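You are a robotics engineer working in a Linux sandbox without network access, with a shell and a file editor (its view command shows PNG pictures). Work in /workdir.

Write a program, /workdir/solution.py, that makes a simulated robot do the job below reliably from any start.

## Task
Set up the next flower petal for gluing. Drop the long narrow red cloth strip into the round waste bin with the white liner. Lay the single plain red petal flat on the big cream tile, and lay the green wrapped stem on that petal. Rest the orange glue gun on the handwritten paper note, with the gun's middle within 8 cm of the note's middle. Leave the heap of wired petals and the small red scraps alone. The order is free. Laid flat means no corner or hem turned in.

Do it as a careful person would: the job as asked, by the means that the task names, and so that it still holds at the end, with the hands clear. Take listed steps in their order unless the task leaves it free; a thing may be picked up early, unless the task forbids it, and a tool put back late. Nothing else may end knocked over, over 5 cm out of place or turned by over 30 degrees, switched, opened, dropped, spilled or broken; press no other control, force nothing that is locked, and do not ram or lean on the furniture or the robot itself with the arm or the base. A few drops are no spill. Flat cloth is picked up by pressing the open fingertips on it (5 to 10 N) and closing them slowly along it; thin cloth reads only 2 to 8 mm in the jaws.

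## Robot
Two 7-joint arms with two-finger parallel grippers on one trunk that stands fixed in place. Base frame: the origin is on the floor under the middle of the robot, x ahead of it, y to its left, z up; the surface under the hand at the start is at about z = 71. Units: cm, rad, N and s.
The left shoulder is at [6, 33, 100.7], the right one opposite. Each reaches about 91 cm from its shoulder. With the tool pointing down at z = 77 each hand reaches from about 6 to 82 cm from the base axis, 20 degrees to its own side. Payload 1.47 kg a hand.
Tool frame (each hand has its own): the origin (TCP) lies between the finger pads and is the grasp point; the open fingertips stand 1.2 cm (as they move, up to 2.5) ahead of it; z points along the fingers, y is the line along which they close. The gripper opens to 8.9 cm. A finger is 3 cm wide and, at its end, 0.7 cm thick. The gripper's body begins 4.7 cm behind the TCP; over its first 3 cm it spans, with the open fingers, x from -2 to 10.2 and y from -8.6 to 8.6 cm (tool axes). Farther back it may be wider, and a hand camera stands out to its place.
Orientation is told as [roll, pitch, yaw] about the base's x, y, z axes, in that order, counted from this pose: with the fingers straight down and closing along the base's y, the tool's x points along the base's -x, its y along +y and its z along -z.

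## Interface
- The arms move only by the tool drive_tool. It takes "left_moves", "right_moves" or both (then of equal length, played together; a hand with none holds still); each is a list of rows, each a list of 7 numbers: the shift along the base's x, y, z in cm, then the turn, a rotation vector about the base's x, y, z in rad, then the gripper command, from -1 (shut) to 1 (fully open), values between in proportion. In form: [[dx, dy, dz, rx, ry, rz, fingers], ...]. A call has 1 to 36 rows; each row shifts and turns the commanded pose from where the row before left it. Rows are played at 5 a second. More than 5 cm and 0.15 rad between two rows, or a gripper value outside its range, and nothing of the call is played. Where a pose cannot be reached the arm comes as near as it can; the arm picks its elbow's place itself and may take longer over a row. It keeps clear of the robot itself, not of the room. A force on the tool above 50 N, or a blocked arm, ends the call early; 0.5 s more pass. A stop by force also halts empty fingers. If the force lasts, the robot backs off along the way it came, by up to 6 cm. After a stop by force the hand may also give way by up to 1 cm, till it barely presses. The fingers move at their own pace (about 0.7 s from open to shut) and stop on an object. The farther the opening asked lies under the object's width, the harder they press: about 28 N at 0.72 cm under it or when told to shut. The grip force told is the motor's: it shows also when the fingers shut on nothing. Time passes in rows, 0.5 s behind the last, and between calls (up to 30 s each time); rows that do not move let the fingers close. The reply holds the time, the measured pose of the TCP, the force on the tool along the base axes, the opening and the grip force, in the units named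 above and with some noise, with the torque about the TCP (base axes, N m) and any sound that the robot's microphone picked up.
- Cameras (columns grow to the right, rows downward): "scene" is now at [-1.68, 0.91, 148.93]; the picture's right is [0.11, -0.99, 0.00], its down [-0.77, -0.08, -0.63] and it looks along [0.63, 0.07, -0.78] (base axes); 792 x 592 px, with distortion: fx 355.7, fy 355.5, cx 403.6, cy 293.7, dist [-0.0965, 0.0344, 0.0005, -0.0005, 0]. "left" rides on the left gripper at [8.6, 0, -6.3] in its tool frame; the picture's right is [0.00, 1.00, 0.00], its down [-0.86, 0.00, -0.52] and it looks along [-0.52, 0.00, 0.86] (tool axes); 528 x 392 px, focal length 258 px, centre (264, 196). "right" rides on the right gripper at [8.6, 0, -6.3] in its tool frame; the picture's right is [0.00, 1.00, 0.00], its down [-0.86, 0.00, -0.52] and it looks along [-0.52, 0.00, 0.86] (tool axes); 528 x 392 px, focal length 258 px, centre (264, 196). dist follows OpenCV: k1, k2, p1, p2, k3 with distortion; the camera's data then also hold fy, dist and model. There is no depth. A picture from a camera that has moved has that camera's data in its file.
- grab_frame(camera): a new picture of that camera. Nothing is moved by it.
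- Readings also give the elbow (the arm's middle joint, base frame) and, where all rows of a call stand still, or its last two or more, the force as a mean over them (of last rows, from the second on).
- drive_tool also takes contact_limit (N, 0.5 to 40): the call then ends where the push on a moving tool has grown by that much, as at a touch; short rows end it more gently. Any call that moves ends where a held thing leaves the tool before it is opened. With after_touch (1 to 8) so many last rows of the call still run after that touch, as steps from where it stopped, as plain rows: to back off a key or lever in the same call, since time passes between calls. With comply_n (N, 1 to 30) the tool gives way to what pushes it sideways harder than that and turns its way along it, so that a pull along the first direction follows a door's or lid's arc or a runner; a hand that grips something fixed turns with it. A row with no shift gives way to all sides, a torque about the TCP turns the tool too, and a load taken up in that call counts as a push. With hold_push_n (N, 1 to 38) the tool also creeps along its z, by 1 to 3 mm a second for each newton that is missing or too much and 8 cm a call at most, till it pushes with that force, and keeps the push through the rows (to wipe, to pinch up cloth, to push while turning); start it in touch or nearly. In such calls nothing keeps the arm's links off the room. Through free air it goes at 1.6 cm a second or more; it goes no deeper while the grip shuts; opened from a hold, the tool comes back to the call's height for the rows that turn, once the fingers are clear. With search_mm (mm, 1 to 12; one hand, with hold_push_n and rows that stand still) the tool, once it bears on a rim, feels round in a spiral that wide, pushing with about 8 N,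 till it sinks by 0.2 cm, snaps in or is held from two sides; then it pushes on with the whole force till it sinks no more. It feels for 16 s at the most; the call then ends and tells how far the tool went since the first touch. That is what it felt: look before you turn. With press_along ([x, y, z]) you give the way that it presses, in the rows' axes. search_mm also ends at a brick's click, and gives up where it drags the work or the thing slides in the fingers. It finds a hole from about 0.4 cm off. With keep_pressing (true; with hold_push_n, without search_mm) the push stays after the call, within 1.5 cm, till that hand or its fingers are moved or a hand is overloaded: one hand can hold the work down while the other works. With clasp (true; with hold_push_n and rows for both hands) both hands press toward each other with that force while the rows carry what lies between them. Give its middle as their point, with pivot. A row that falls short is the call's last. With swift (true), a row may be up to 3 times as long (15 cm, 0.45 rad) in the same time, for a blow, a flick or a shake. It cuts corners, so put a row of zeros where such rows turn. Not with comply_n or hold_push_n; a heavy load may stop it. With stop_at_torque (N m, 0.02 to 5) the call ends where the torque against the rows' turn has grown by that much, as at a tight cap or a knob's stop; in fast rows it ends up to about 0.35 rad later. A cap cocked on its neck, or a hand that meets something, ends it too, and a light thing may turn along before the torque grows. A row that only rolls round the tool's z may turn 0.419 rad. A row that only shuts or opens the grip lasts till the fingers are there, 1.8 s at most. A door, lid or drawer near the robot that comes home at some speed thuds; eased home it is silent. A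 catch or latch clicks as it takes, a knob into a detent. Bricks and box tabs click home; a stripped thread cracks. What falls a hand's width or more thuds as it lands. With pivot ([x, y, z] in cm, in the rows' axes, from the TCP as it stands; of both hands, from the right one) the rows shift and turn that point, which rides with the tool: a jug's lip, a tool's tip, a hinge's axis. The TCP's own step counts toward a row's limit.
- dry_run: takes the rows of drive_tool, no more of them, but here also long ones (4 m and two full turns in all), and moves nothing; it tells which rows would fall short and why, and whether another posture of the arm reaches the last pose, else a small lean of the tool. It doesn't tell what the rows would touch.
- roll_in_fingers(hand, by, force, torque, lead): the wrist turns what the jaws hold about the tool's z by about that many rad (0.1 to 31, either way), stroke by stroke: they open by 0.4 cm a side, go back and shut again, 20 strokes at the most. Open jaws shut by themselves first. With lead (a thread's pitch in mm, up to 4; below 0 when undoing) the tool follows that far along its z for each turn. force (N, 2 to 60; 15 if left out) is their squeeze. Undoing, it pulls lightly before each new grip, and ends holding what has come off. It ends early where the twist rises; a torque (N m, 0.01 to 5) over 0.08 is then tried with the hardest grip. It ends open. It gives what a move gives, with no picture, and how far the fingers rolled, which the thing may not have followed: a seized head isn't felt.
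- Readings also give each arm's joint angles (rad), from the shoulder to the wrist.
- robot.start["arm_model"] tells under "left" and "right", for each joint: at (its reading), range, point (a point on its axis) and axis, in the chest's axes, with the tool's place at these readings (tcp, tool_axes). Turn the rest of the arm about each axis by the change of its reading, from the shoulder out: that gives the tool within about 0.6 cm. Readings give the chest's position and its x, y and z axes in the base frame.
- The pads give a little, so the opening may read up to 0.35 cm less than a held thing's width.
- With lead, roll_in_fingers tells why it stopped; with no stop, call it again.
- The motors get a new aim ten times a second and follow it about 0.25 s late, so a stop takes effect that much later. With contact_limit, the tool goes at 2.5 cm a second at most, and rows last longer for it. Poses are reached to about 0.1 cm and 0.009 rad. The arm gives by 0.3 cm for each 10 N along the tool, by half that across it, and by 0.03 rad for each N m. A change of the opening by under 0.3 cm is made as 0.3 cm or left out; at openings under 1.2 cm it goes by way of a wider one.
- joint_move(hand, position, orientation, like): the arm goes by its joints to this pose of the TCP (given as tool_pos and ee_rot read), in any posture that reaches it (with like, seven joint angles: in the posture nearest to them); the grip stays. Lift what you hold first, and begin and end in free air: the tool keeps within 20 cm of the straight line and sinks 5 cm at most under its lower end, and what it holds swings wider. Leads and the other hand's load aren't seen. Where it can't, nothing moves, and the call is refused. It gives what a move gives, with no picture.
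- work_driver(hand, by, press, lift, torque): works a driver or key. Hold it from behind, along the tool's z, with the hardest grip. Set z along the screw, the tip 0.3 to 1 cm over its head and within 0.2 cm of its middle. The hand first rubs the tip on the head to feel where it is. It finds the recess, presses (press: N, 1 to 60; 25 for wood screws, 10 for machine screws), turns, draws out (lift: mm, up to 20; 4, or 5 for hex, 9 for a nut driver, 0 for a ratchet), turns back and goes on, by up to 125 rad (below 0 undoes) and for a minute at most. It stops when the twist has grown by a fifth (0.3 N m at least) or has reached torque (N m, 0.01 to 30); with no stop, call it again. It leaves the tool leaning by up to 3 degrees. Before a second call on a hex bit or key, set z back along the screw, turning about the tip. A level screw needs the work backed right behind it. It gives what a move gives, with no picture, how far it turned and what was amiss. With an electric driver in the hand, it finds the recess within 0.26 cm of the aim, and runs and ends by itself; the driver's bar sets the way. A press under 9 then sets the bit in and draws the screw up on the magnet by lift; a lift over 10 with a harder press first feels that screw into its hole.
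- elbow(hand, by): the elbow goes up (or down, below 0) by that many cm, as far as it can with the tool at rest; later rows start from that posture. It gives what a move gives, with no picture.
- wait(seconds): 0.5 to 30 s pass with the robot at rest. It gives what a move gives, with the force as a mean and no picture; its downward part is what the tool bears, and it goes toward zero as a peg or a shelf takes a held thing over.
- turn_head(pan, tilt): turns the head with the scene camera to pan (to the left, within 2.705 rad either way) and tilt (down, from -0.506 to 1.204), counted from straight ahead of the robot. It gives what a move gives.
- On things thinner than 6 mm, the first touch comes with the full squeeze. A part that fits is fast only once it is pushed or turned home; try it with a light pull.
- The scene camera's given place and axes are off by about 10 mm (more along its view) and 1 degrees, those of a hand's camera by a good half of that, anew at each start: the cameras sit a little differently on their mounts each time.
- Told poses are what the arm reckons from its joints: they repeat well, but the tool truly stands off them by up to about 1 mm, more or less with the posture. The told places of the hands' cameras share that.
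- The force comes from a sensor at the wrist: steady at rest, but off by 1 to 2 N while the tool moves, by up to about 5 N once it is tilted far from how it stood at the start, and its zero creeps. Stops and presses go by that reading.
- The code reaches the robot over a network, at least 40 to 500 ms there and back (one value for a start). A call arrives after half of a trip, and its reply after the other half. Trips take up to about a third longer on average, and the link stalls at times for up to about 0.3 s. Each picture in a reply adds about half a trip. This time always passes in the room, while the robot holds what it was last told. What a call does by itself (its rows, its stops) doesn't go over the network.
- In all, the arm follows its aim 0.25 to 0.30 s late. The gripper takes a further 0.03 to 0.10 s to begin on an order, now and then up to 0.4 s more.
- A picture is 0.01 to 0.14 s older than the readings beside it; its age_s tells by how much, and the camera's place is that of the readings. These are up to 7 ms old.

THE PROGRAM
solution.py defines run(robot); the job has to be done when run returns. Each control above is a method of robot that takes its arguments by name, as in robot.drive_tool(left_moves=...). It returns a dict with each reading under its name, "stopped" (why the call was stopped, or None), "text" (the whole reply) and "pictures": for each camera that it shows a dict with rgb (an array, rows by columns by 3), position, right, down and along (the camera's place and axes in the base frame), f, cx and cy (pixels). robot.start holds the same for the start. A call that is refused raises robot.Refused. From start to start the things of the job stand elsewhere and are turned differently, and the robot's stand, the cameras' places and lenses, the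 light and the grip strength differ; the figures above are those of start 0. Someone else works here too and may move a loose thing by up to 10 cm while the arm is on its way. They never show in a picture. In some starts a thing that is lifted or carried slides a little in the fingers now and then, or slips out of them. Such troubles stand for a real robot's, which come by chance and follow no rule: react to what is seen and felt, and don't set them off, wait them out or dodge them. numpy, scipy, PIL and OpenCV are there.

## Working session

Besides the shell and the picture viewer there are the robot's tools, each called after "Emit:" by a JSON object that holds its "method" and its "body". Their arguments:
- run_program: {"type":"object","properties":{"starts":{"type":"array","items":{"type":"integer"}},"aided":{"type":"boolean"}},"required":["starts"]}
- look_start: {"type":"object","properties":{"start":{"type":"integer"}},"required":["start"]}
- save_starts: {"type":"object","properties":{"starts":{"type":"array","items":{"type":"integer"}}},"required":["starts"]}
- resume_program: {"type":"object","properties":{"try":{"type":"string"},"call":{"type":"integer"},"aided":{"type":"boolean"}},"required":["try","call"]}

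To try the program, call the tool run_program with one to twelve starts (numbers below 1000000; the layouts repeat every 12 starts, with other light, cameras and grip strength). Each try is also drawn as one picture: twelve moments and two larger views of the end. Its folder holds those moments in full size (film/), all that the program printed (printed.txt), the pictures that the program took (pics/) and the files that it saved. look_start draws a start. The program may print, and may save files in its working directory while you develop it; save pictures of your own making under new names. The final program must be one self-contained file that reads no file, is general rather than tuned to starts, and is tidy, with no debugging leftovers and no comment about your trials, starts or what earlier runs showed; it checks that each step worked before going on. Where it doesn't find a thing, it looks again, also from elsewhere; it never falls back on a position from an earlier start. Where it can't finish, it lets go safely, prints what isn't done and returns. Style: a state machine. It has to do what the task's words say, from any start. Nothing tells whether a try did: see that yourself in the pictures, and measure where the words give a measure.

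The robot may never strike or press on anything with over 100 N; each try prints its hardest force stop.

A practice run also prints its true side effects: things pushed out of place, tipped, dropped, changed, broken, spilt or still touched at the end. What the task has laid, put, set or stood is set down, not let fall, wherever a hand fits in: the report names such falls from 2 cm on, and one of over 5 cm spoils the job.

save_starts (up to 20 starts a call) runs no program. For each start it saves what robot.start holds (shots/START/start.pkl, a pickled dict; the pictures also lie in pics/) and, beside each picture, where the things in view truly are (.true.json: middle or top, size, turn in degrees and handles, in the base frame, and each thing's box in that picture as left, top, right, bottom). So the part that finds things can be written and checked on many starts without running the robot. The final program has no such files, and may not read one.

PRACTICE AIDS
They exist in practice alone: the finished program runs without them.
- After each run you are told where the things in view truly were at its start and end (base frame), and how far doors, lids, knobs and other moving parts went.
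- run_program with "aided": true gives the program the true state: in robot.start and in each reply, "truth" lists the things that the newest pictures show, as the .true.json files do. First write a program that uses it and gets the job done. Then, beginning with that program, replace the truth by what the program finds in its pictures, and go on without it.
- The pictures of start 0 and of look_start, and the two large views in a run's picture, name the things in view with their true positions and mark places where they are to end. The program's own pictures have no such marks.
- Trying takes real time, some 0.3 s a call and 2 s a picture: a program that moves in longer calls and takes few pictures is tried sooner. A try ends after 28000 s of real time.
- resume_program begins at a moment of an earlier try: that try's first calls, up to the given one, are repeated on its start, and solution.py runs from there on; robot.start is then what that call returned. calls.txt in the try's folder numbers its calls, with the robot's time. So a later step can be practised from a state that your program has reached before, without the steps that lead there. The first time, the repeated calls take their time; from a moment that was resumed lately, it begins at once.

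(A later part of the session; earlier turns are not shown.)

View /workdir/tmp/m0.png

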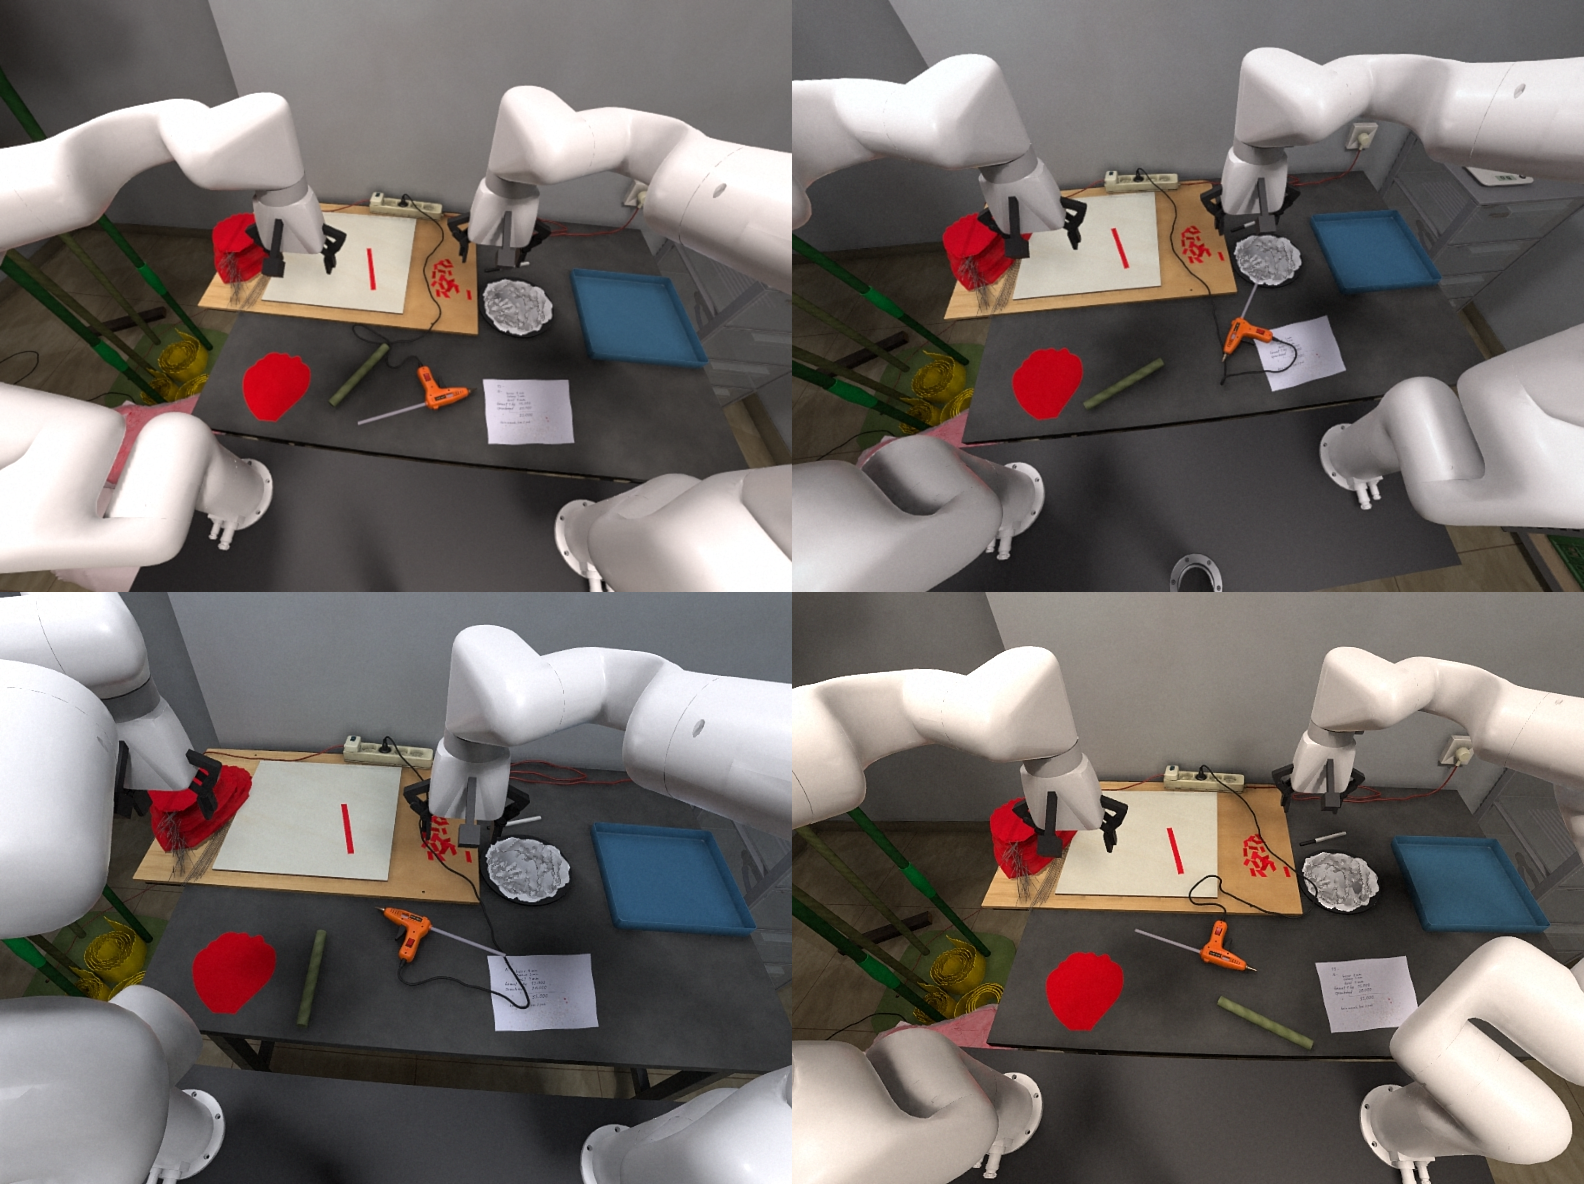

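View /workdir/tmp/m1.png

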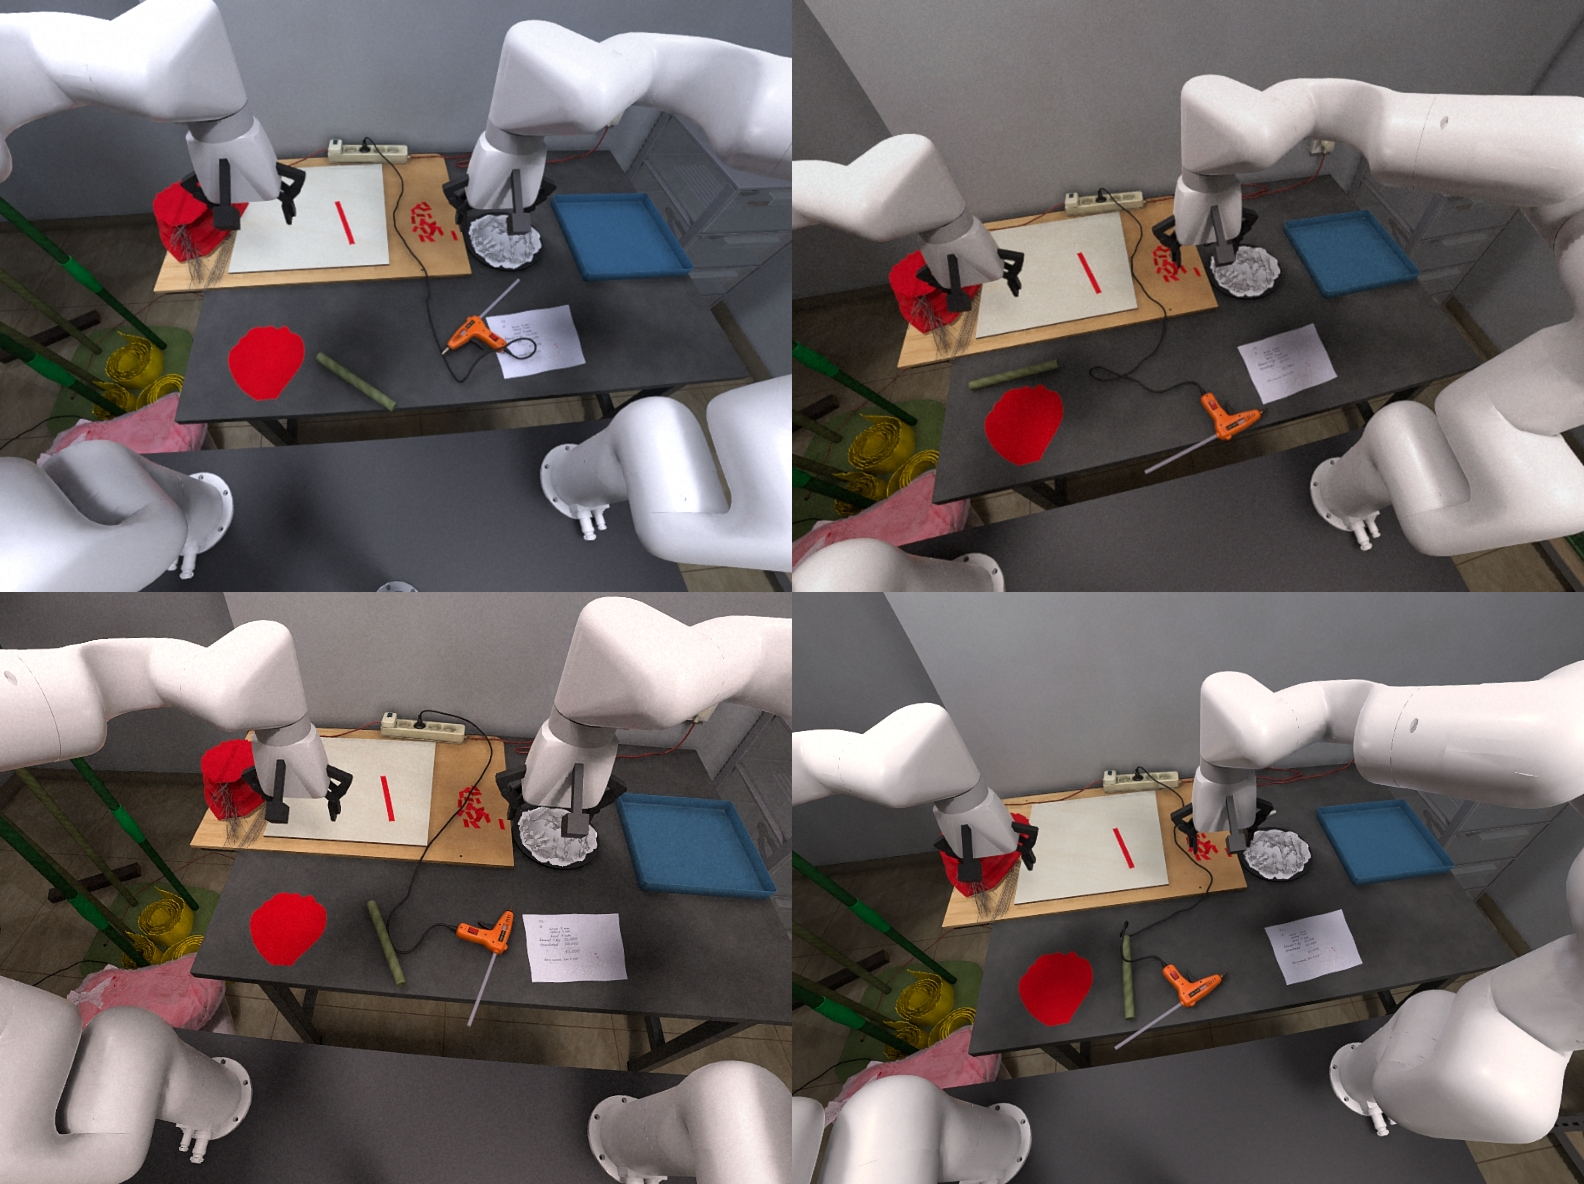

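View /workdir/tmp/m2.png

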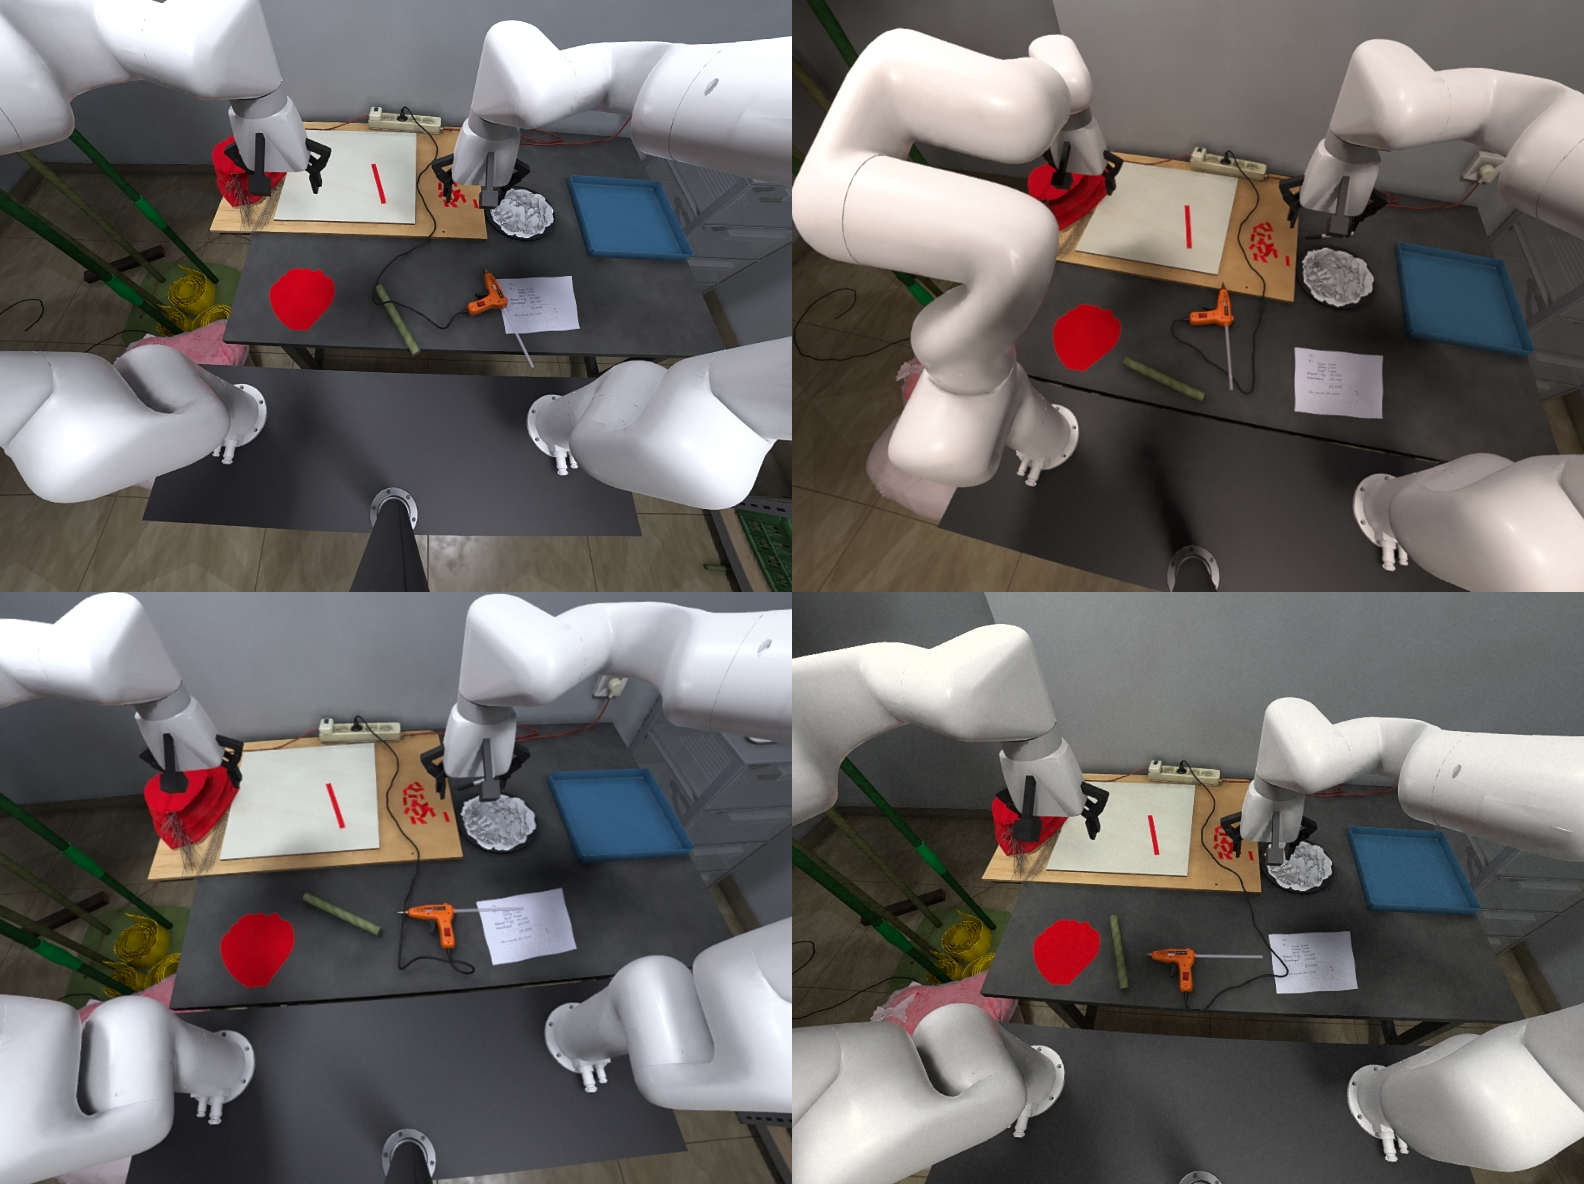

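```bash
cd /workdir; python3 - <<'E'
from PIL import Image
im=Image.new('RGB',(528*3,392*2))
for i,(s,c) in enumerate([(1,'right'),(2,'right'),(4,'right'),(7,'left'),(8,'left'),(9,'left')]):
    im.paste(Image.open(f'/workdir/shots/{s}/pics/000_{c}.png'),((i%3)*528,(i//3)*392))
im.save('/workdir/tmp/m.png')
E
cat > kin.py <<'E'
import numpy as np, pickle
from scipy.spatial.transform import Rotation as Rot
from scipy.optimize import least_squares
R0=np.diag([-1.,1,-1])
def fk(m,q):
    R=np.eye(3); t=np.zeros(3); pts=[]
    for a,p,d in zip(m['axis'],m['point'],np.array(q)-m['at']):
        a=np.array(a)/np.linalg.norm(a); p=np.array(p)
        pts.append(R@p+t+[0,0,100.7])
        r=Rot.from_rotvec(a*d).as_matrix()
        t=R@(p-r@p)+t; R=R@r
    return R@m['tcp']+t+[0,0,100.7], R@np.array(m['tool_axes']).T, pts
def ik(m,p,R,q0):
    lo,hi=np.array(m['range']).T
    def f(q):
        a,b,_=fk(m,q)
        return np.r_[a-p, 30*Rot.from_matrix(b@R.T).as_rotvec(), 0.02*(q-q0)]
    r=least_squares(f,np.clip(q0,lo+.01,hi-.01),bounds=(lo,hi))
    return r.x,np.linalg.norm(r.fun[:6])
if __name__=='__main__':
    d=pickle.load(open('shots/0/start.pkl','rb'))
    np.set_printoptions(precision=2,suppress=True)
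    for h in ['left','right']:
        m=d['arm_model'][h]
        print(h,fk(m,np.zeros(7)))
    m=d['arm_model']['right']
    for z in (74,80,90,100):
      for tilt in (0,0.2,0.4,0.6,0.8,1.2):
        best=None
        for r in np.arange(60,100,1.0):
            R=Rot.from_rotvec([0,-tilt,0]).as_matrix()@Rot.from_rotvec([0,0,np.pi]).as_matrix()@R0
            q,e=ik(m,np.array([6+r,-33,z]),R,np.array([0,0.8,0,2.2,0,1.2,0]))
            if e<0.1: best=r
            else: break
        print(z,tilt,best)
E
python3 kin.py
```

```text
left (array([ -4.1 ,  33.  , 188.92]), array([[-1., -0., -0.],
       [ 0., -1.,  0.],
       [-0.,  0.,  1.]]), [array([  6. ,  33. , 100.7]), array([  6. ,  33. , 100.7]), array([  6.,  33., 130.]), array([ 11.25,  33.  , 129.99]), array([  3.49,  33.01, 164.24]), array([  3.49,  33.01, 164.24]), array([ -4.11,  33.  , 173.94])])
right (array([ -4.1 , -32.99, 188.93]), array([[-1.,  0.,  0.],
       [-0., -1.,  0.],
       [ 0.,  0.,  1.]]), [array([  6. , -33. , 100.7]), array([  6. , -33. , 100.7]), array([  6., -33., 130.]), array([ 11.25, -33.  , 130.  ]), array([  3.5 , -33.  , 164.25]), array([  3.5 , -33.  , 164.25]), array([ -4.1 , -32.99, 173.95])])
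74 0 72.0
74 0.2 77.0
74 0.4 81.0
74 0.6 84.0
74 0.8 86.0
74 1.2 85.0
80 0 72.0
80 0.2 77.0
80 0.4 81.0
80 0.6 85.0
80 0.8 87.0
80 1.2 87.0
90 0 71.0
90 0.2 76.0
90 0.4 80.0
90 0.6 84.0
90 0.8 87.0
90 1.2 90.0
100 0 68.0
100 0.2 73.0
100 0.4 78.0
100 0.6 83.0
100 0.8 87.0
100 1.2 90.0
```

View /workdir/tmp/m.png

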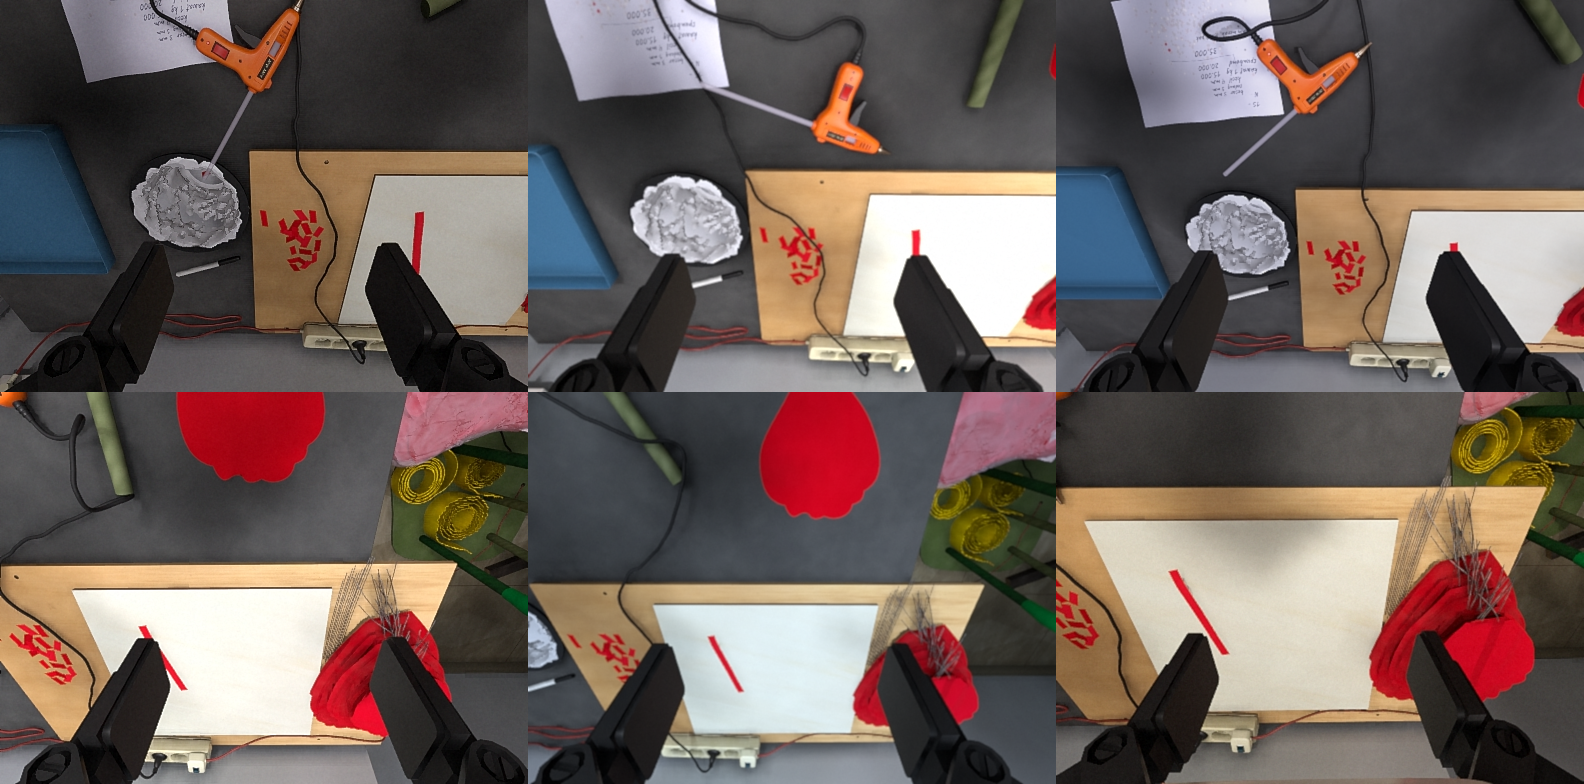

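```bash
cd /workdir; cat > explib.py <<'E'
import numpy as np, cv2, pickle
from scipy.spatial.transform import Rotation as Rot
np.set_printoptions(precision=2,suppress=True,linewidth=200)
R0=np.diag([-1.,1,-1])
def rv(v): return Rot.from_rotvec(v).as_matrix()
def down(yaw): return rv([0,0,yaw])@R0
def g(w): return float(np.clip(w/8.88*2-1,-1,1))
def tip(w):
    s=(w/2-0.894)/5.5
    return 1.2+5.5*(np.sqrt(1-s*s)-0.7648)
class B:
    def __init__(s,robot):
        s.r=robot; s.last=robot.start; s.truth={}; s.upd(robot.start); s.grip={h:g(robot.start[h+'_finger_gap']) for h in('left','right')}
    def upd(s,r):
        if 'left_tool_pos' in r or 'right_tool_pos' in r: s.last={**s.last,**r}
        t=r.get('truth')
        if t:
            if isinstance(t,dict): t=t.get('things',t)
            for x in t: s.truth[x['name']]=x
        return r
    def pos(s,h): return np.array(s.last[h+'_tool_pos'])
    def R(s,h): return Rot.from_euler('xyz',s.last[h+'_ee_rot']).as_matrix()@R0
    def show(s,h,tag=''):
        r=s.last
        print(tag,h,'t',r['time'],'p',r[h+'_tool_pos'],'rot',r[h+'_ee_rot'],'F',r[h+'_contact_force'],'M',r[h+'_moment'],'gap',r[h+'_finger_gap'],'gf',r[h+'_grasp_force'],'q',r[h+'_joint angles'],'stop',r.get('stopped'))
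    def rows(s,h,rows,tag='',**k):
        for i in range(0,len(rows),36):
            r=s.upd(s.r.drive_tool(**{h+'_moves':[[float(x) for x in row] for row in rows[i:i+36]]},**k))
            if r['stopped']: break
        s.grip[h]=rows[-1][6]; s.show(h,tag); return r
    def move(s,h,p=None,R=None,w=None,step=4,astep=0.13,tag='',turn=None,**k):
        p0=s.pos(h); d=np.zeros(3) if p is None else np.array(p)-p0
        a=np.zeros(3) if R is None else Rot.from_matrix(R@s.R(h).T).as_rotvec()
        if turn is not None: a=np.array([0,0,turn])
        n=int(max(1,np.ceil(np.linalg.norm(d)/step),np.ceil(np.linalg.norm(a)/astep)))
        gg=s.grip[h] if w is None else g(w)
        return s.rows(h,[[*(d/n),*(a/n),gg]]*n,tag,**k)
    def pic(s,c):
        r=s.upd(s.r.grab_frame(camera=c)); return r['pictures'][c]
    def C(s,n): return np.array(s.truth[n].get('centre',s.truth[n].get('top')))
E
cat > e1.py <<'E'
def run(robot):
    b=B(robot)
    print(type(robot.start['truth']), str(robot.start['truth'])[:200])
    gun=b.C('hot glue gun'); pet=b.C('plain petal'); st=b.C('cloth strip'); tile=b.C('work tile')
    r=b.move('right',[gun[0],gun[1],92],down(-np.pi/2)); print(r['text'], r['pictures'].keys())
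    tl=rv([0.52,0,0])@down(-np.pi/2)
    # camera straight down over the gun
    cam=tl@np.array([8.6,0,-6.3]); print(tl@[-.52,0,.86])
    if (tl@[-.52,0,.86])[2]>-.95: tl=rv([-0.52,0,0])@down(-np.pi/2); cam=tl@np.array([8.6,0,-6.3])
    b.move('right',np.array([gun[0],gun[1],90])-cam,tl); b.pic('right')
    b.move('right',[35,-45,100],down(-np.pi/2))
    b.move('left',[45,30,95],down(np.pi/2)); b.pic('scene')
    a=np.radians(15); d=np.array([np.cos(a),np.sin(a),0])
    b.move('left',st+[0,0,10],down(np.pi/2+a),w=5); b.pic('left')
    b.move('left',st+[0,0,tip(5)+1]); b.pic('left')
    r=b.move('left',st+[0,0,tip(5)-1],step=0.15,contact_limit=3,tag='touch'); print(r['text'])
    r=b.rows('left',[[0]*6+[g(5)]]*5,hold_push_n=7,tag='press'); b.pic('left')
    r=b.rows('left',[[0]*6+[g(w)] for w in np.linspace(5,0,16)]+[[0]*6+[-1]]*3,hold_push_n=7,tag='close'); print(r['text']); b.pic('left')
    b.move('left',b.pos('left')+[0,0,12],step=2,tag='lift'); b.pic('left'); b.pic('scene')
    print(b.truth['cloth strip'])
    b.move('left',[55,0,90]); b.pic('left'); b.pic('scene')
    bn=b.C('waste bin'); u=bn-[6,33,0]; u[2]=0; u/=np.linalg.norm(u)
    R=rv(np.cross(u,[0,0,1])*0.7)@down(np.pi/2)
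    b.move('left',[bn[0],bn[1],86],R); b.pic('left'); b.pic('scene')
    r=b.move('left',w=6); print(r['text']); b.pic('left'); b.pic('scene')
    b.move('left',[45,20,95],down(np.pi/2))
    b.move('left',pet+[0,0,15],down(np.pi/2),w=4); b.pic('left')
    q=pet+[4.5,0,0]
    b.move('left',q+[0,0,tip(4)+1]); b.pic('left')
    r=b.move('left',q+[0,0,tip(4)-1],step=0.15,contact_limit=3,tag='touch')
    r=b.rows('left',[[0]*6+[g(4)]]*5,hold_push_n=7,tag='press'); b.pic('left')
    r=b.rows('left',[[0]*6+[g(w)] for w in np.linspace(4,0,14)]+[[0]*6+[-1]]*3,hold_push_n=7,tag='close'); b.pic('left');b.pic('scene')
    b.move('left',b.pos('left')+[0,0,6],step=2,tag='lift'); b.pic('left'); b.pic('scene')
    b.move('left',b.pos('left')+[0,0,10],step=2,tag='lift'); b.pic('left'); b.pic('scene')
    print(b.truth['plain petal'])
    b.move('left',[tile[0]-12,tile[1],89],step=3); b.pic('scene')
    b.move('left',[tile[0]-2,tile[1],75.8],step=1); b.pic('left'); b.pic('scene')
    print(b.truth['plain petal'])
    b.rows('left',[[0]*6+[g(w)] for w in np.linspace(0,5,8)]); b.pic('left')
    b.move('left',b.pos('left')+[-5,0,15]); b.pic('left'); b.pic('scene')
    print(b.truth['plain petal'])
E
cat explib.py e1.py > solution.py
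```

```text
(no output)
```

Emit:
{"method": "run_program", "body": {"starts": [0], "aided": true}}

```text
start 0: the program ran to its end; ended at 103 s after 54 calls; force stops 0; side effects: none; picture: runs/002_start0/film.png
truly, at the start (base frame, cm): cloth strip middle [69.1, 18.3, 72.9], its own corners [[77.2, 21.2, 72.9], [60.6, 16.8, 72.8], [61.0, 15.4, 72.7], [77.6, 19.7, 72.8]], 100% lying open; waste bin middle [61.2, -24.2, 61.8], turned -90.0 degrees; plain petal middle [30.9, 35.0, 71.2], its own corners [[24.2, 39.7, 71.0], [21.7, 32.0, 71.0], [35.8, 28.3, 71.0], [38.0, 39.8, 71.0]], 100% lying open; work tile top [73.8, 27.0, 72.7], turned -90.0 degrees; wrapped flower stem middle [35.2, 15.1, 72.0], turned 149.0 degrees; hot glue gun middle [36.1, -5.3, 72.3], turned -66.0 degrees; handwritten note middle [31.0, -25.0, 71.0], its own corners [[22.5, -15.5, 71.0], [24.4, -34.5, 71.0], [39.7, -35.6, 71.0], [37.7, -14.5, 71.0]], 100% lying open; glue gun switch middle [35.5, -0.9, 73.7], turned to 12.0 degrees (shut -12.0, open 12.0); glue gun trigger middle [34.5, -4.6, 72.3], turned to -0.0 degrees (shut 0.0, open 22.0); cloth offcut middle [62.9, -10.9, 72.1], its own corners [[61.1, -11.6, 72.0], [64.6, -11.2, 72.0], [64.7, -10.1, 72.0], [61.2, -10.5, 72.0]], 100% lying open; cloth offcut middle [62.2, -4.2, 72.1], its own corners [[61.1, -5.8, 72.0], [63.4, -4.2, 72.1], [63.3, -2.7, 72.0], [61.0, -4.3, 72.0]], 100% lying open; cloth offcut middle [62.5, -2.1, 72.1], its own corners [[61.0, -2.9, 72.0], [63.8, -2.5, 72.1], [63.9, -1.2, 72.0], [61.1, -1.7, 72.0]], 100% lying open; cloth offcut middle [64.3, -7.4, 72.1], its own corners [[63.7, -8.3, 72.0], [65.9, -7.5, 72.1], [65.0, -6.5, 72.1], [62.8, -7.3, 72.0]], 100% lying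 open; cloth offcut middle [64.3, -5.1, 72.1], its own corners [[63.1, -5.3, 72.1], [65.6, -6.5, 72.2], [65.5, -4.9, 72.2], [63.0, -3.7, 72.0]], 100% lying open; cloth offcut middle [65.8, -5.1, 72.2], its own corners [[64.5, -5.7, 72.2], [66.7, -5.7, 72.2], [67.2, -4.5, 72.2], [65.0, -4.5, 72.2]], 100% lying open; glue stick in the gun middle [26.5, 5.8, 72.3], slid to 0.0 (shut 0.0, open 9.0)
truly, at the end (base frame, cm): waste bin middle [61.2, -24.2, 61.8], turned -90.0 degrees; plain petal middle [67.5, 26.8, 73.3], its own corners [[60.9, 31.2, 72.7], [58.8, 23.4, 72.7], [72.7, 20.8, 75.1], [74.0, 31.5, 73.6]], 98% lying open; work tile top [73.8, 27.0, 72.7], turned -90.0 degrees; wrapped flower stem middle [35.2, 15.1, 72.0], turned 149.0 degrees; hot glue gun middle [36.1, -5.3, 72.3], turned -66.0 degrees; handwritten note middle [31.0, -25.0, 71.0], its own corners [[22.5, -15.5, 71.0], [24.4, -34.5, 71.0], [39.7, -35.6, 71.0], [37.7, -14.5, 71.0]], 100% lying open; ceramic work tile middle [73.8, 27.0, 72.3], turned -90.0 degrees; glue gun cord middle [62.0, 5.4, 72.8]; stem wire middle [60.3, 48.2, 72.1], turned -4.0 degrees; stem wire middle [61.1, 48.5, 72.1], turned -4.0 degrees; stem wire middle [60.3, 48.8, 72.1], turned -5.0 degrees; stem wire middle [60.0, 49.1, 72.1], turned -5.0 degrees; stem wire middle [60.6, 49.4, 72.1], turned -6.0 degrees; stem wire middle [60.6, 49.7, 72.1], turned -6.0 degrees; stem wire middle [60.0, 50.0, 72.1], turned -6.0 degrees; stem wire middle [60.0, 50.3, 72.1], turned -7.0 degrees
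truly, parts that move: glue gun switch turns from -12 (shut) to 12 (open) degrees: 12 at the start, 12 to 12 on the way, 12 at the end; glue gun trigger turns from 0 (shut) to 22 (open) degrees: -0 at the start, -0 to -0 on the way, -0 at the end; glue stick in the gun slides from 0 (shut) to 90 (open) mm: 0 at the start, 0 to 0 on the way, 0 at the end
 stopped in row 10 (left hand): the force on the tool changed by as much as was asked; the commanded pose now lies on the row's line, as far along as the tool got
press left t 69.5 p [35.51, 34.99, 73.52] rot [-0.002, -0.005, 1.575] F [-0.3, 0.2, 6.2] M [-0.05, 0.06, 0.0] gap 4.0 gf 0.7 q [1.588, -0.311, -1.862, 2.8, -0.909, 0.387, -0.984] stop None
close left t 80.4 p [35.57, 35.04, 73.64] rot [-0.005, -0.004, 1.574] F [-1.4, 0.5, 9.8] M [0.0, 0.03, -0.01] gap 0.75 gf 12.5 q [1.574, -0.311, -1.85, 2.801, -0.904, 0.386, -0.991] stop None
lift left t 83.0 p [35.44, 35.0, 79.46] rot [-0.009, -0.001, 1.574] F [0.2, 0.0, -0.1] M [-0.01, 0.02, 0.0] gap 0.75 gf 12.3 q [1.005, -0.513, -1.222, 2.815, -0.82, 0.684, -1.051] stop None
lift left t 86.1 p [35.43, 34.99, 89.48] rot [-0.001, -0.002, 1.574] F [-0.3, -0.1, 0.3] M [-0.02, -0.03, 0.0] gap 0.75 gf 12.4 q [0.864, -0.808, -0.885, 2.7, -0.67, 1.127, -1.079] stop None
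{'name': 'plain petal', 'centre': [32.2, 34.8, 85.2], 'corners': [[37.3, 39.1, 87.7], [30.8, 42.5, 86.6], [25.3, 31.9, 79.7], [32.5, 27.3, 86.7]], 'top_z': 89.3, 'own_corners': [[26.9, 39.5, 81.9], [25.3, 31.9, 79.7], [35.7, 29.0, 89.1], [37.3, 39.1, 87.7]], 'lies_open': 0.72}
 left t 90.1 p [61.9, 27.04, 88.99] rot [0.0, -0.003, 1.574] F [0.2, 0.2, 0.1] M [-0.02, -0.02, 0.0] gap 0.75 gf 12.6 q [2.426, -0.618, -2.131, 1.742, -0.583, 1.115, -1.086] stop None
 left t 95.0 p [71.7, 27.05, 75.67] rot [-0.001, -0.003, 1.574] F [0.2, -0.1, 0.3] M [0.01, 0.02, 0.0] gap 0.75 gf 12.2 q [2.747, -1.084, -2.361, 1.265, -0.778, 1.094, -1.105] stop None
{'name': 'plain petal', 'centre': [67.9, 26.9, 73.4], 'corners': [[73.8, 30.8, 74.1], [67.7, 35.0, 73.7], [59.3, 24.1, 72.7], [69.1, 19.2, 74.3]], 'top_z': 75.9, 'own_corners': [[61.9, 31.7, 72.7], [59.3, 24.1, 72.7], [72.7, 21.4, 75.7], [73.8, 30.8, 74.1]], 'lies_open': 0.86}
 left t 99.6 p [71.67, 27.03, 75.69] rot [-0.001, -0.003, 1.574] F [0.0, -0.2, 0.0] M [0.02, 0.0, 0.0] gap 4.95 gf 0.1 q [2.745, -1.082, -2.361, 1.269, -0.778, 1.093, -1.103] stop None
 left t 101.9 p [66.67, 27.03, 90.75] rot [-0.003, -0.003, 1.574] F [0.1, -0.1, 0.4] M [0.0, 0.01, 0.0] gap 4.95 gf 0.1 q [2.576, -0.733, -2.201, 1.473, -0.613, 1.243, -1.119] stop None
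{'name': 'plain petal', 'centre': [67.5, 26.8, 73.3], 'corners': [[74.2, 31.0, 73.2], [67.2, 35.1, 73.6], [58.8, 23.4, 72.7], [69.5, 19.1, 74.4]], 'top_z': 75.1, 'own_corners': [[60.9, 31.2, 72.7], [58.8, 23.4, 72.7], [72.7, 20.8, 75.1], [74.0, 31.5, 73.6]], 'lies_open': 0.98}
```

```bash
cd /workdir; cut -c1-230 runs/002_start0/printed.txt | grep -v "^left_\|^right_\|^chest\|^head" | head -48; ls runs/002_start0 runs/002_start0/pics | grep -v json | tr '\n' ' '; head -c 600 runs/002_start0/calls.txt
cat > mont.py <<'E'
import sys,glob,os
from PIL import Image, ImageDraw
# usage: mont.py rundir cols scale name[:x0,y0,x1,y1] ...
d=sys.argv[1]; cols=int(sys.argv[2]); W=int(sys.argv[3]); H=W*392//528
items=sys.argv[4:]
im=Image.new('RGB',(cols*W,((len(items)+cols-1)//cols)*H))
for i,it in enumerate(items):
    n,_,box=it.partition(':')
    f=sorted(glob.glob(f'{d}/pics/{n}*.png')+glob.glob(f'{d}/{n}*.png')+glob.glob(f'{d}/{n}*.jpg'))[0]
    a=Image.open(f).convert('RGB')
    if box: a=a.crop(tuple(map(int,box.split(','))))
    a=a.resize((W,H),Image.LANCZOS); ImageDraw.Draw(a).text((3,3),os.path.basename(f),fill=(255,255,0))
    im.paste(a,((i%cols)*W,(i//cols)*H))
im.save('/workdir/tmp/m.png')
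E
```

```text
<class 'list'> [{'name': 'cloth strip', 'centre': [69.1, 18.3, 72.9], 'corners': [[77.6, 19.7, 72.8], [77.2, 21.2, 72.9], [60.6, 16.8, 72.8], [61.0, 15.4, 72.7]], 'top_z': 73.1, 'own_corners': [[77.2, 21.2, 72.9], [
 right t 3.5 p [36.09, -5.31, 92.04] rot [-0.005, -0.005, -1.567] F [-0.1, 0.1, 0.2] M [-0.01, -0.02, 0.01] gap 8.88 gf 0.0 q [0.52, -0.145, 0.218, 2.334, 0.038, 0.956, -0.859] stop None
time: 3.5
right joints allow a turn about the tool's z of: [4.014, -2.269]
[ 0.   -0.02 -1.  ]
 right t 5.4 p [36.09, -9.62, 80.3] rot [-0.004, 0.525, -1.579] F [0.7, 0.6, 0.6] M [-0.1, 0.06, 0.04] gap 8.88 gf 0.0 q [0.618, -0.024, -0.07, 2.677, 1.182, 0.478, -2.086] stop None
 right t 9.2 p [34.95, -45.1, 99.95] rot [0.005, 0.005, -1.571] F [0.0, 0.2, 0.4] M [-0.03, 0.0, 0.0] gap 8.88 gf 0.0 q [-0.051, -0.592, -0.288, 2.459, -0.159, 1.255, -1.812] stop None
 left t 12.7 p [45.01, 30.06, 95.03] rot [-0.002, -0.005, 1.576] F [0.0, -0.2, 0.0] M [0.03, -0.02, 0.0] gap 8.88 gf 0.0 q [1.089, -0.417, -0.922, 2.332, -0.377, 1.1, -1.178] stop None
 left t 15.9 p [69.03, 18.24, 82.8] rot [0.005, 0.002, 1.829] F [0.0, 0.2, -0.2] M [-0.03, -0.01, 0.0] gap 5.0 gf 0.0 q [0.723, 0.906, -0.759, 1.33, 0.639, 1.155, -1.412] stop None
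 left t 17.7 p [69.16, 18.39, 76.24] rot [0.004, 0.005, 1.829] F [0.0, -0.3, 0.6] M [0.04, -0.01, 0.0] gap 5.0 gf 0.0 q [0.705, 1.009, -0.717, 1.346, 0.705, 1.049, -1.445] stop None
touch left t 21.1 p [69.14, 18.29, 75.04] rot [0.004, 0.004, 1.829] F [-0.1, 0.2, 0.6] M [-0.03, -0.02, 0.0] gap 5.0 gf 0.8 q [0.7, 1.026, -0.703, 1.346, 0.709, 1.028, -1.445] stop stopped in row 10 (left hand): the force on the t
time: 21.1
left joints allow a turn about the tool's z of: [2.269, -4.538]
stopped in row 10 (left hand): the force on the tool changed by as much as was asked; the commanded pose now lies on the row's line, as far along as the tool got
press left t 23.0 p [69.25, 18.26, 74.99] rot [0.0, 0.005, 1.829] F [-0.6, 0.3, 6.9] M [0.02, 0.04, 0.0] gap 5.05 gf 0.7 q [0.698, 1.026, -0.702, 1.344, 0.71, 1.023, -1.445] stop None
close left t 42.8 p [69.33, 18.26, 75.22] rot [-0.003, 0.007, 1.833] F [0.6, -0.1, 6.7] M [-0.02, -0.02, 0.0] gap 0.4 gf 3.7 q [0.693, 1.019, -0.695, 1.346, 0.7, 1.019, -1.44] stop None
time: 42.8
left joints allow a turn about the tool's z of: [2.269, -4.538]
lift left t 45.4 p [69.09, 18.29, 86.66] rot [0.004, 0.003, 1.832] F [0.2, 0.1, -0.1] M [-0.02, 0.02, 0.0] gap 0.15 gf 28.1 q [0.719, 0.859, -0.773, 1.292, 0.602, 1.225, -1.388] stop None
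{'name': 'cloth strip', 'centre': [68.6, 18.2, 82.8], 'corners': [[71.6, 18.3, 78.5], [71.2, 19.7, 78.5], [64.1, 17.8, 80.6], [64.5, 16.3, 80.6]], 'top_z': 86.5, 'own_corners': [[71.2, 19.7, 78.5], [64.1, 17.8, 80.6], [64.5, 16.3,
 left t 48.8 p [54.95, -0.01, 90.12] rot [0.004, 0.005, 1.832] F [-0.2, -0.4, 0.1] M [0.04, -0.02, 0.0] gap 0.15 gf 27.6 q [1.229, 0.609, -0.82, 1.599, 0.485, 1.145, -1.016] stop None
 left t 52.2 p [61.22, -24.14, 85.94] rot [-0.527, 0.485, 1.44] F [0.2, 0.0, -0.2] M [-0.02, 0.03, -0.02] gap 0.15 gf 28.3 q [1.157, 0.974, -0.485, 1.281, 0.89, 0.339, -1.316] stop None
 left t 55.0 p [61.26, -24.19, 85.95] rot [-0.534, 0.483, 1.436] F [0.2, 0.2, -0.2] M [-0.04, 0.01, -0.03] gap 5.95 gf 0.0 q [1.161, 0.976, -0.487, 1.279, 0.888, 0.332, -1.314] stop None
time: 55.0
left joints allow a turn about the tool's z of: [2.793, -4.538]
 left t 59.6 p [45.02, 19.9, 94.97] rot [0.002, 0.004, 1.567] F [0.0, 0.3, 0.2] M [-0.05, -0.01, 0.0] gap 6.0 gf 0.1 q [1.361, -0.314, -0.969, 2.271, -0.29, 1.072, -1.016] stop None
 left t 61.6 p [30.89, 35.0, 86.2] rot [0.0, -0.002, 1.567] F [0.1, -0.1, 0.0] M [0.01, 0.01, 0.01] gap 4.0 gf 0.1 q [0.744, -0.942, -0.874, 2.88, -0.763, 1.124, -1.052] stop None
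 left t 64.3 p [35.44, 35.04, 74.61] rot [-0.002, -0.007, 1.574] F [0.1, -0.1, 0.4] M [0.01, 0.01, 0.0] gap 4.0 gf 0.1 q [1.422, -0.314, -1.684, 2.812, -0.86, 0.426, -1.021] stop None
touch left t 67.6 p [35.49, 34.99, 73.53] rot [-0.002, -0.005, 1.575] F [0.2, -0.3, 1.3] M [0.03, 0.02, 0.01] gap 4.0 gf 0.1 q [1.587, -0.311, -1.859, 2.801, -0.909, 0.387, -0.984] stop stopped in row 10 (left hand): the force on 
press left t 69.5 p [35.51, 34.99, 73.52] rot [-0.002, -0.005, 1.575] F [-0.3, 0.2, 6.2] M [-0.05, 0.06, 0.0] gap 4.0 gf 0.7 q [1.588, -0.311, -1.862, 2.8, -0.909, 0.387, -0.984] stop None
close left t 80.4 p [35.57, 35.04, 73.64] rot [-0.005, -0.004, 1.574] F [-1.4, 0.5, 9.8] M [0.0, 0.03, -0.01] gap 0.75 gf 12.5 q [1.574, -0.311, -1.85, 2.801, -0.904, 0.386, -0.991] stop None
lift left t 83.0 p [35.44, 35.0, 79.46] rot [-0.009, -0.001, 1.574] F [0.2, 0.0, -0.1] M [-0.01, 0.02, 0.0] gap 0.75 gf 12.3 q [1.005, -0.513, -1.222, 2.815, -0.82, 0.684, -1.051] stop None
lift left t 86.1 p [35.43, 34.99, 89.48] rot [-0.001, -0.002, 1.574] F [-0.3, -0.1, 0.3] M [-0.02, -0.03, 0.0] gap 0.75 gf 12.4 q [0.864, -0.808, -0.885, 2.7, -0.67, 1.127, -1.079] stop None
{'name': 'plain petal', 'centre': [32.2, 34.8, 85.2], 'corners': [[37.3, 39.1, 87.7], [30.8, 42.5, 86.6], [25.3, 31.9, 79.7], [32.5, 27.3, 86.7]], 'top_z': 89.3, 'own_corners': [[26.9, 39.5, 81.9], [25.3, 31.9, 79.7], [35.7, 29.0,
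 left t 90.1 p [61.9, 27.04, 88.99] rot [0.0, -0.003, 1.574] F [0.2, 0.2, 0.1] M [-0.02, -0.02, 0.0] gap 0.75 gf 12.6 q [2.426, -0.618, -2.131, 1.742, -0.583, 1.115, -1.086] stop None
 left t 95.0 p [71.7, 27.05, 75.67] rot [-0.001, -0.003, 1.574] F [0.2, -0.1, 0.3] M [0.01, 0.02, 0.0] gap 0.75 gf 12.2 q [2.747, -1.084, -2.361, 1.265, -0.778, 1.094, -1.105] stop None
{'name': 'plain petal', 'centre': [67.9, 26.9, 73.4], 'corners': [[73.8, 30.8, 74.1], [67.7, 35.0, 73.7], [59.3, 24.1, 72.7], [69.1, 19.2, 74.3]], 'top_z': 75.9, 'own_corners': [[61.9, 31.7, 72.7], [59.3, 24.1, 72.7], [72.7, 21.4,
 left t 99.6 p [71.67, 27.03, 75.69] rot [-0.001, -0.003, 1.574] F [0.0, -0.2, 0.0] M [0.02, 0.0, 0.0] gap 4.95 gf 0.1 q [2.745, -1.082, -2.361, 1.269, -0.778, 1.093, -1.103] stop None
 left t 101.9 p [66.67, 27.03, 90.75] rot [-0.003, -0.003, 1.574] F [0.1, -0.1, 0.4] M [0.0, 0.01, 0.0] gap 4.95 gf 0.1 q [2.576, -0.733, -2.201, 1.473, -0.613, 1.243, -1.119] stop None
{'name': 'plain petal', 'centre': [67.5, 26.8, 73.3], 'corners': [[74.2, 31.0, 73.2], [67.2, 35.1, 73.6], [58.8, 23.4, 72.7], [69.5, 19.1, 74.4]], 'top_z': 75.1, 'own_corners': [[60.9, 31.2, 72.7], [58.8, 23.4, 72.7], [72.7, 20.8,
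runs/002_start0: calls.txt film film.png pics printed.txt solution.py  runs/002_start0/pics: 000_left.png 000_right.png 000_scene.png 004_right.png 008_scene.png 010_left.png 012_left.png 016_left.png 019_left.png 021_left.png 022_scene.png 024_left.png 025_scene.png 027_left.png 028_scene.png 030_left.png 031_scene.png 035_left.png 037_left.png 041_left.png 044_left.png 045_scene.png 047_left.png 048_scene.png 050_left.png 051_scene.png 053_scene.png 055_left.png 056_scene.png 058_left.png 061_left.png 062_scene.png 1 3.5 s drive_tool
2 5.4 s drive_tool
3 5.8 s grab_frame
4 9.2 s drive_tool
5 12.7 s drive_tool
6 13.1 s grab_frame
7 15.9 s drive_tool
8 16.2 s grab_frame
9 17.7 s drive_tool
10 18.0 s grab_frame
11 21.1 s drive_tool
12 23.0 s drive_tool
13 23.4 s grab_frame
14 42.8 s drive_tool
15 43.2 s grab_frame
16 45.4 s drive_tool
17 45.8 s grab_frame
18 46.3 s grab_frame
19 48.8 s drive_tool
20 49.1 s grab_frame
21 49.7 s grab_frame
22 52.2 s drive_tool
23 52.6 s grab_frame
24 53.2 s grab_frame
25 55.0 s drive_tool
26 55.4 s grab_frame
27 56.0 s grab_frame
28 59.6 s drive_tool
29 61.6 s drive_tool
30 6
```

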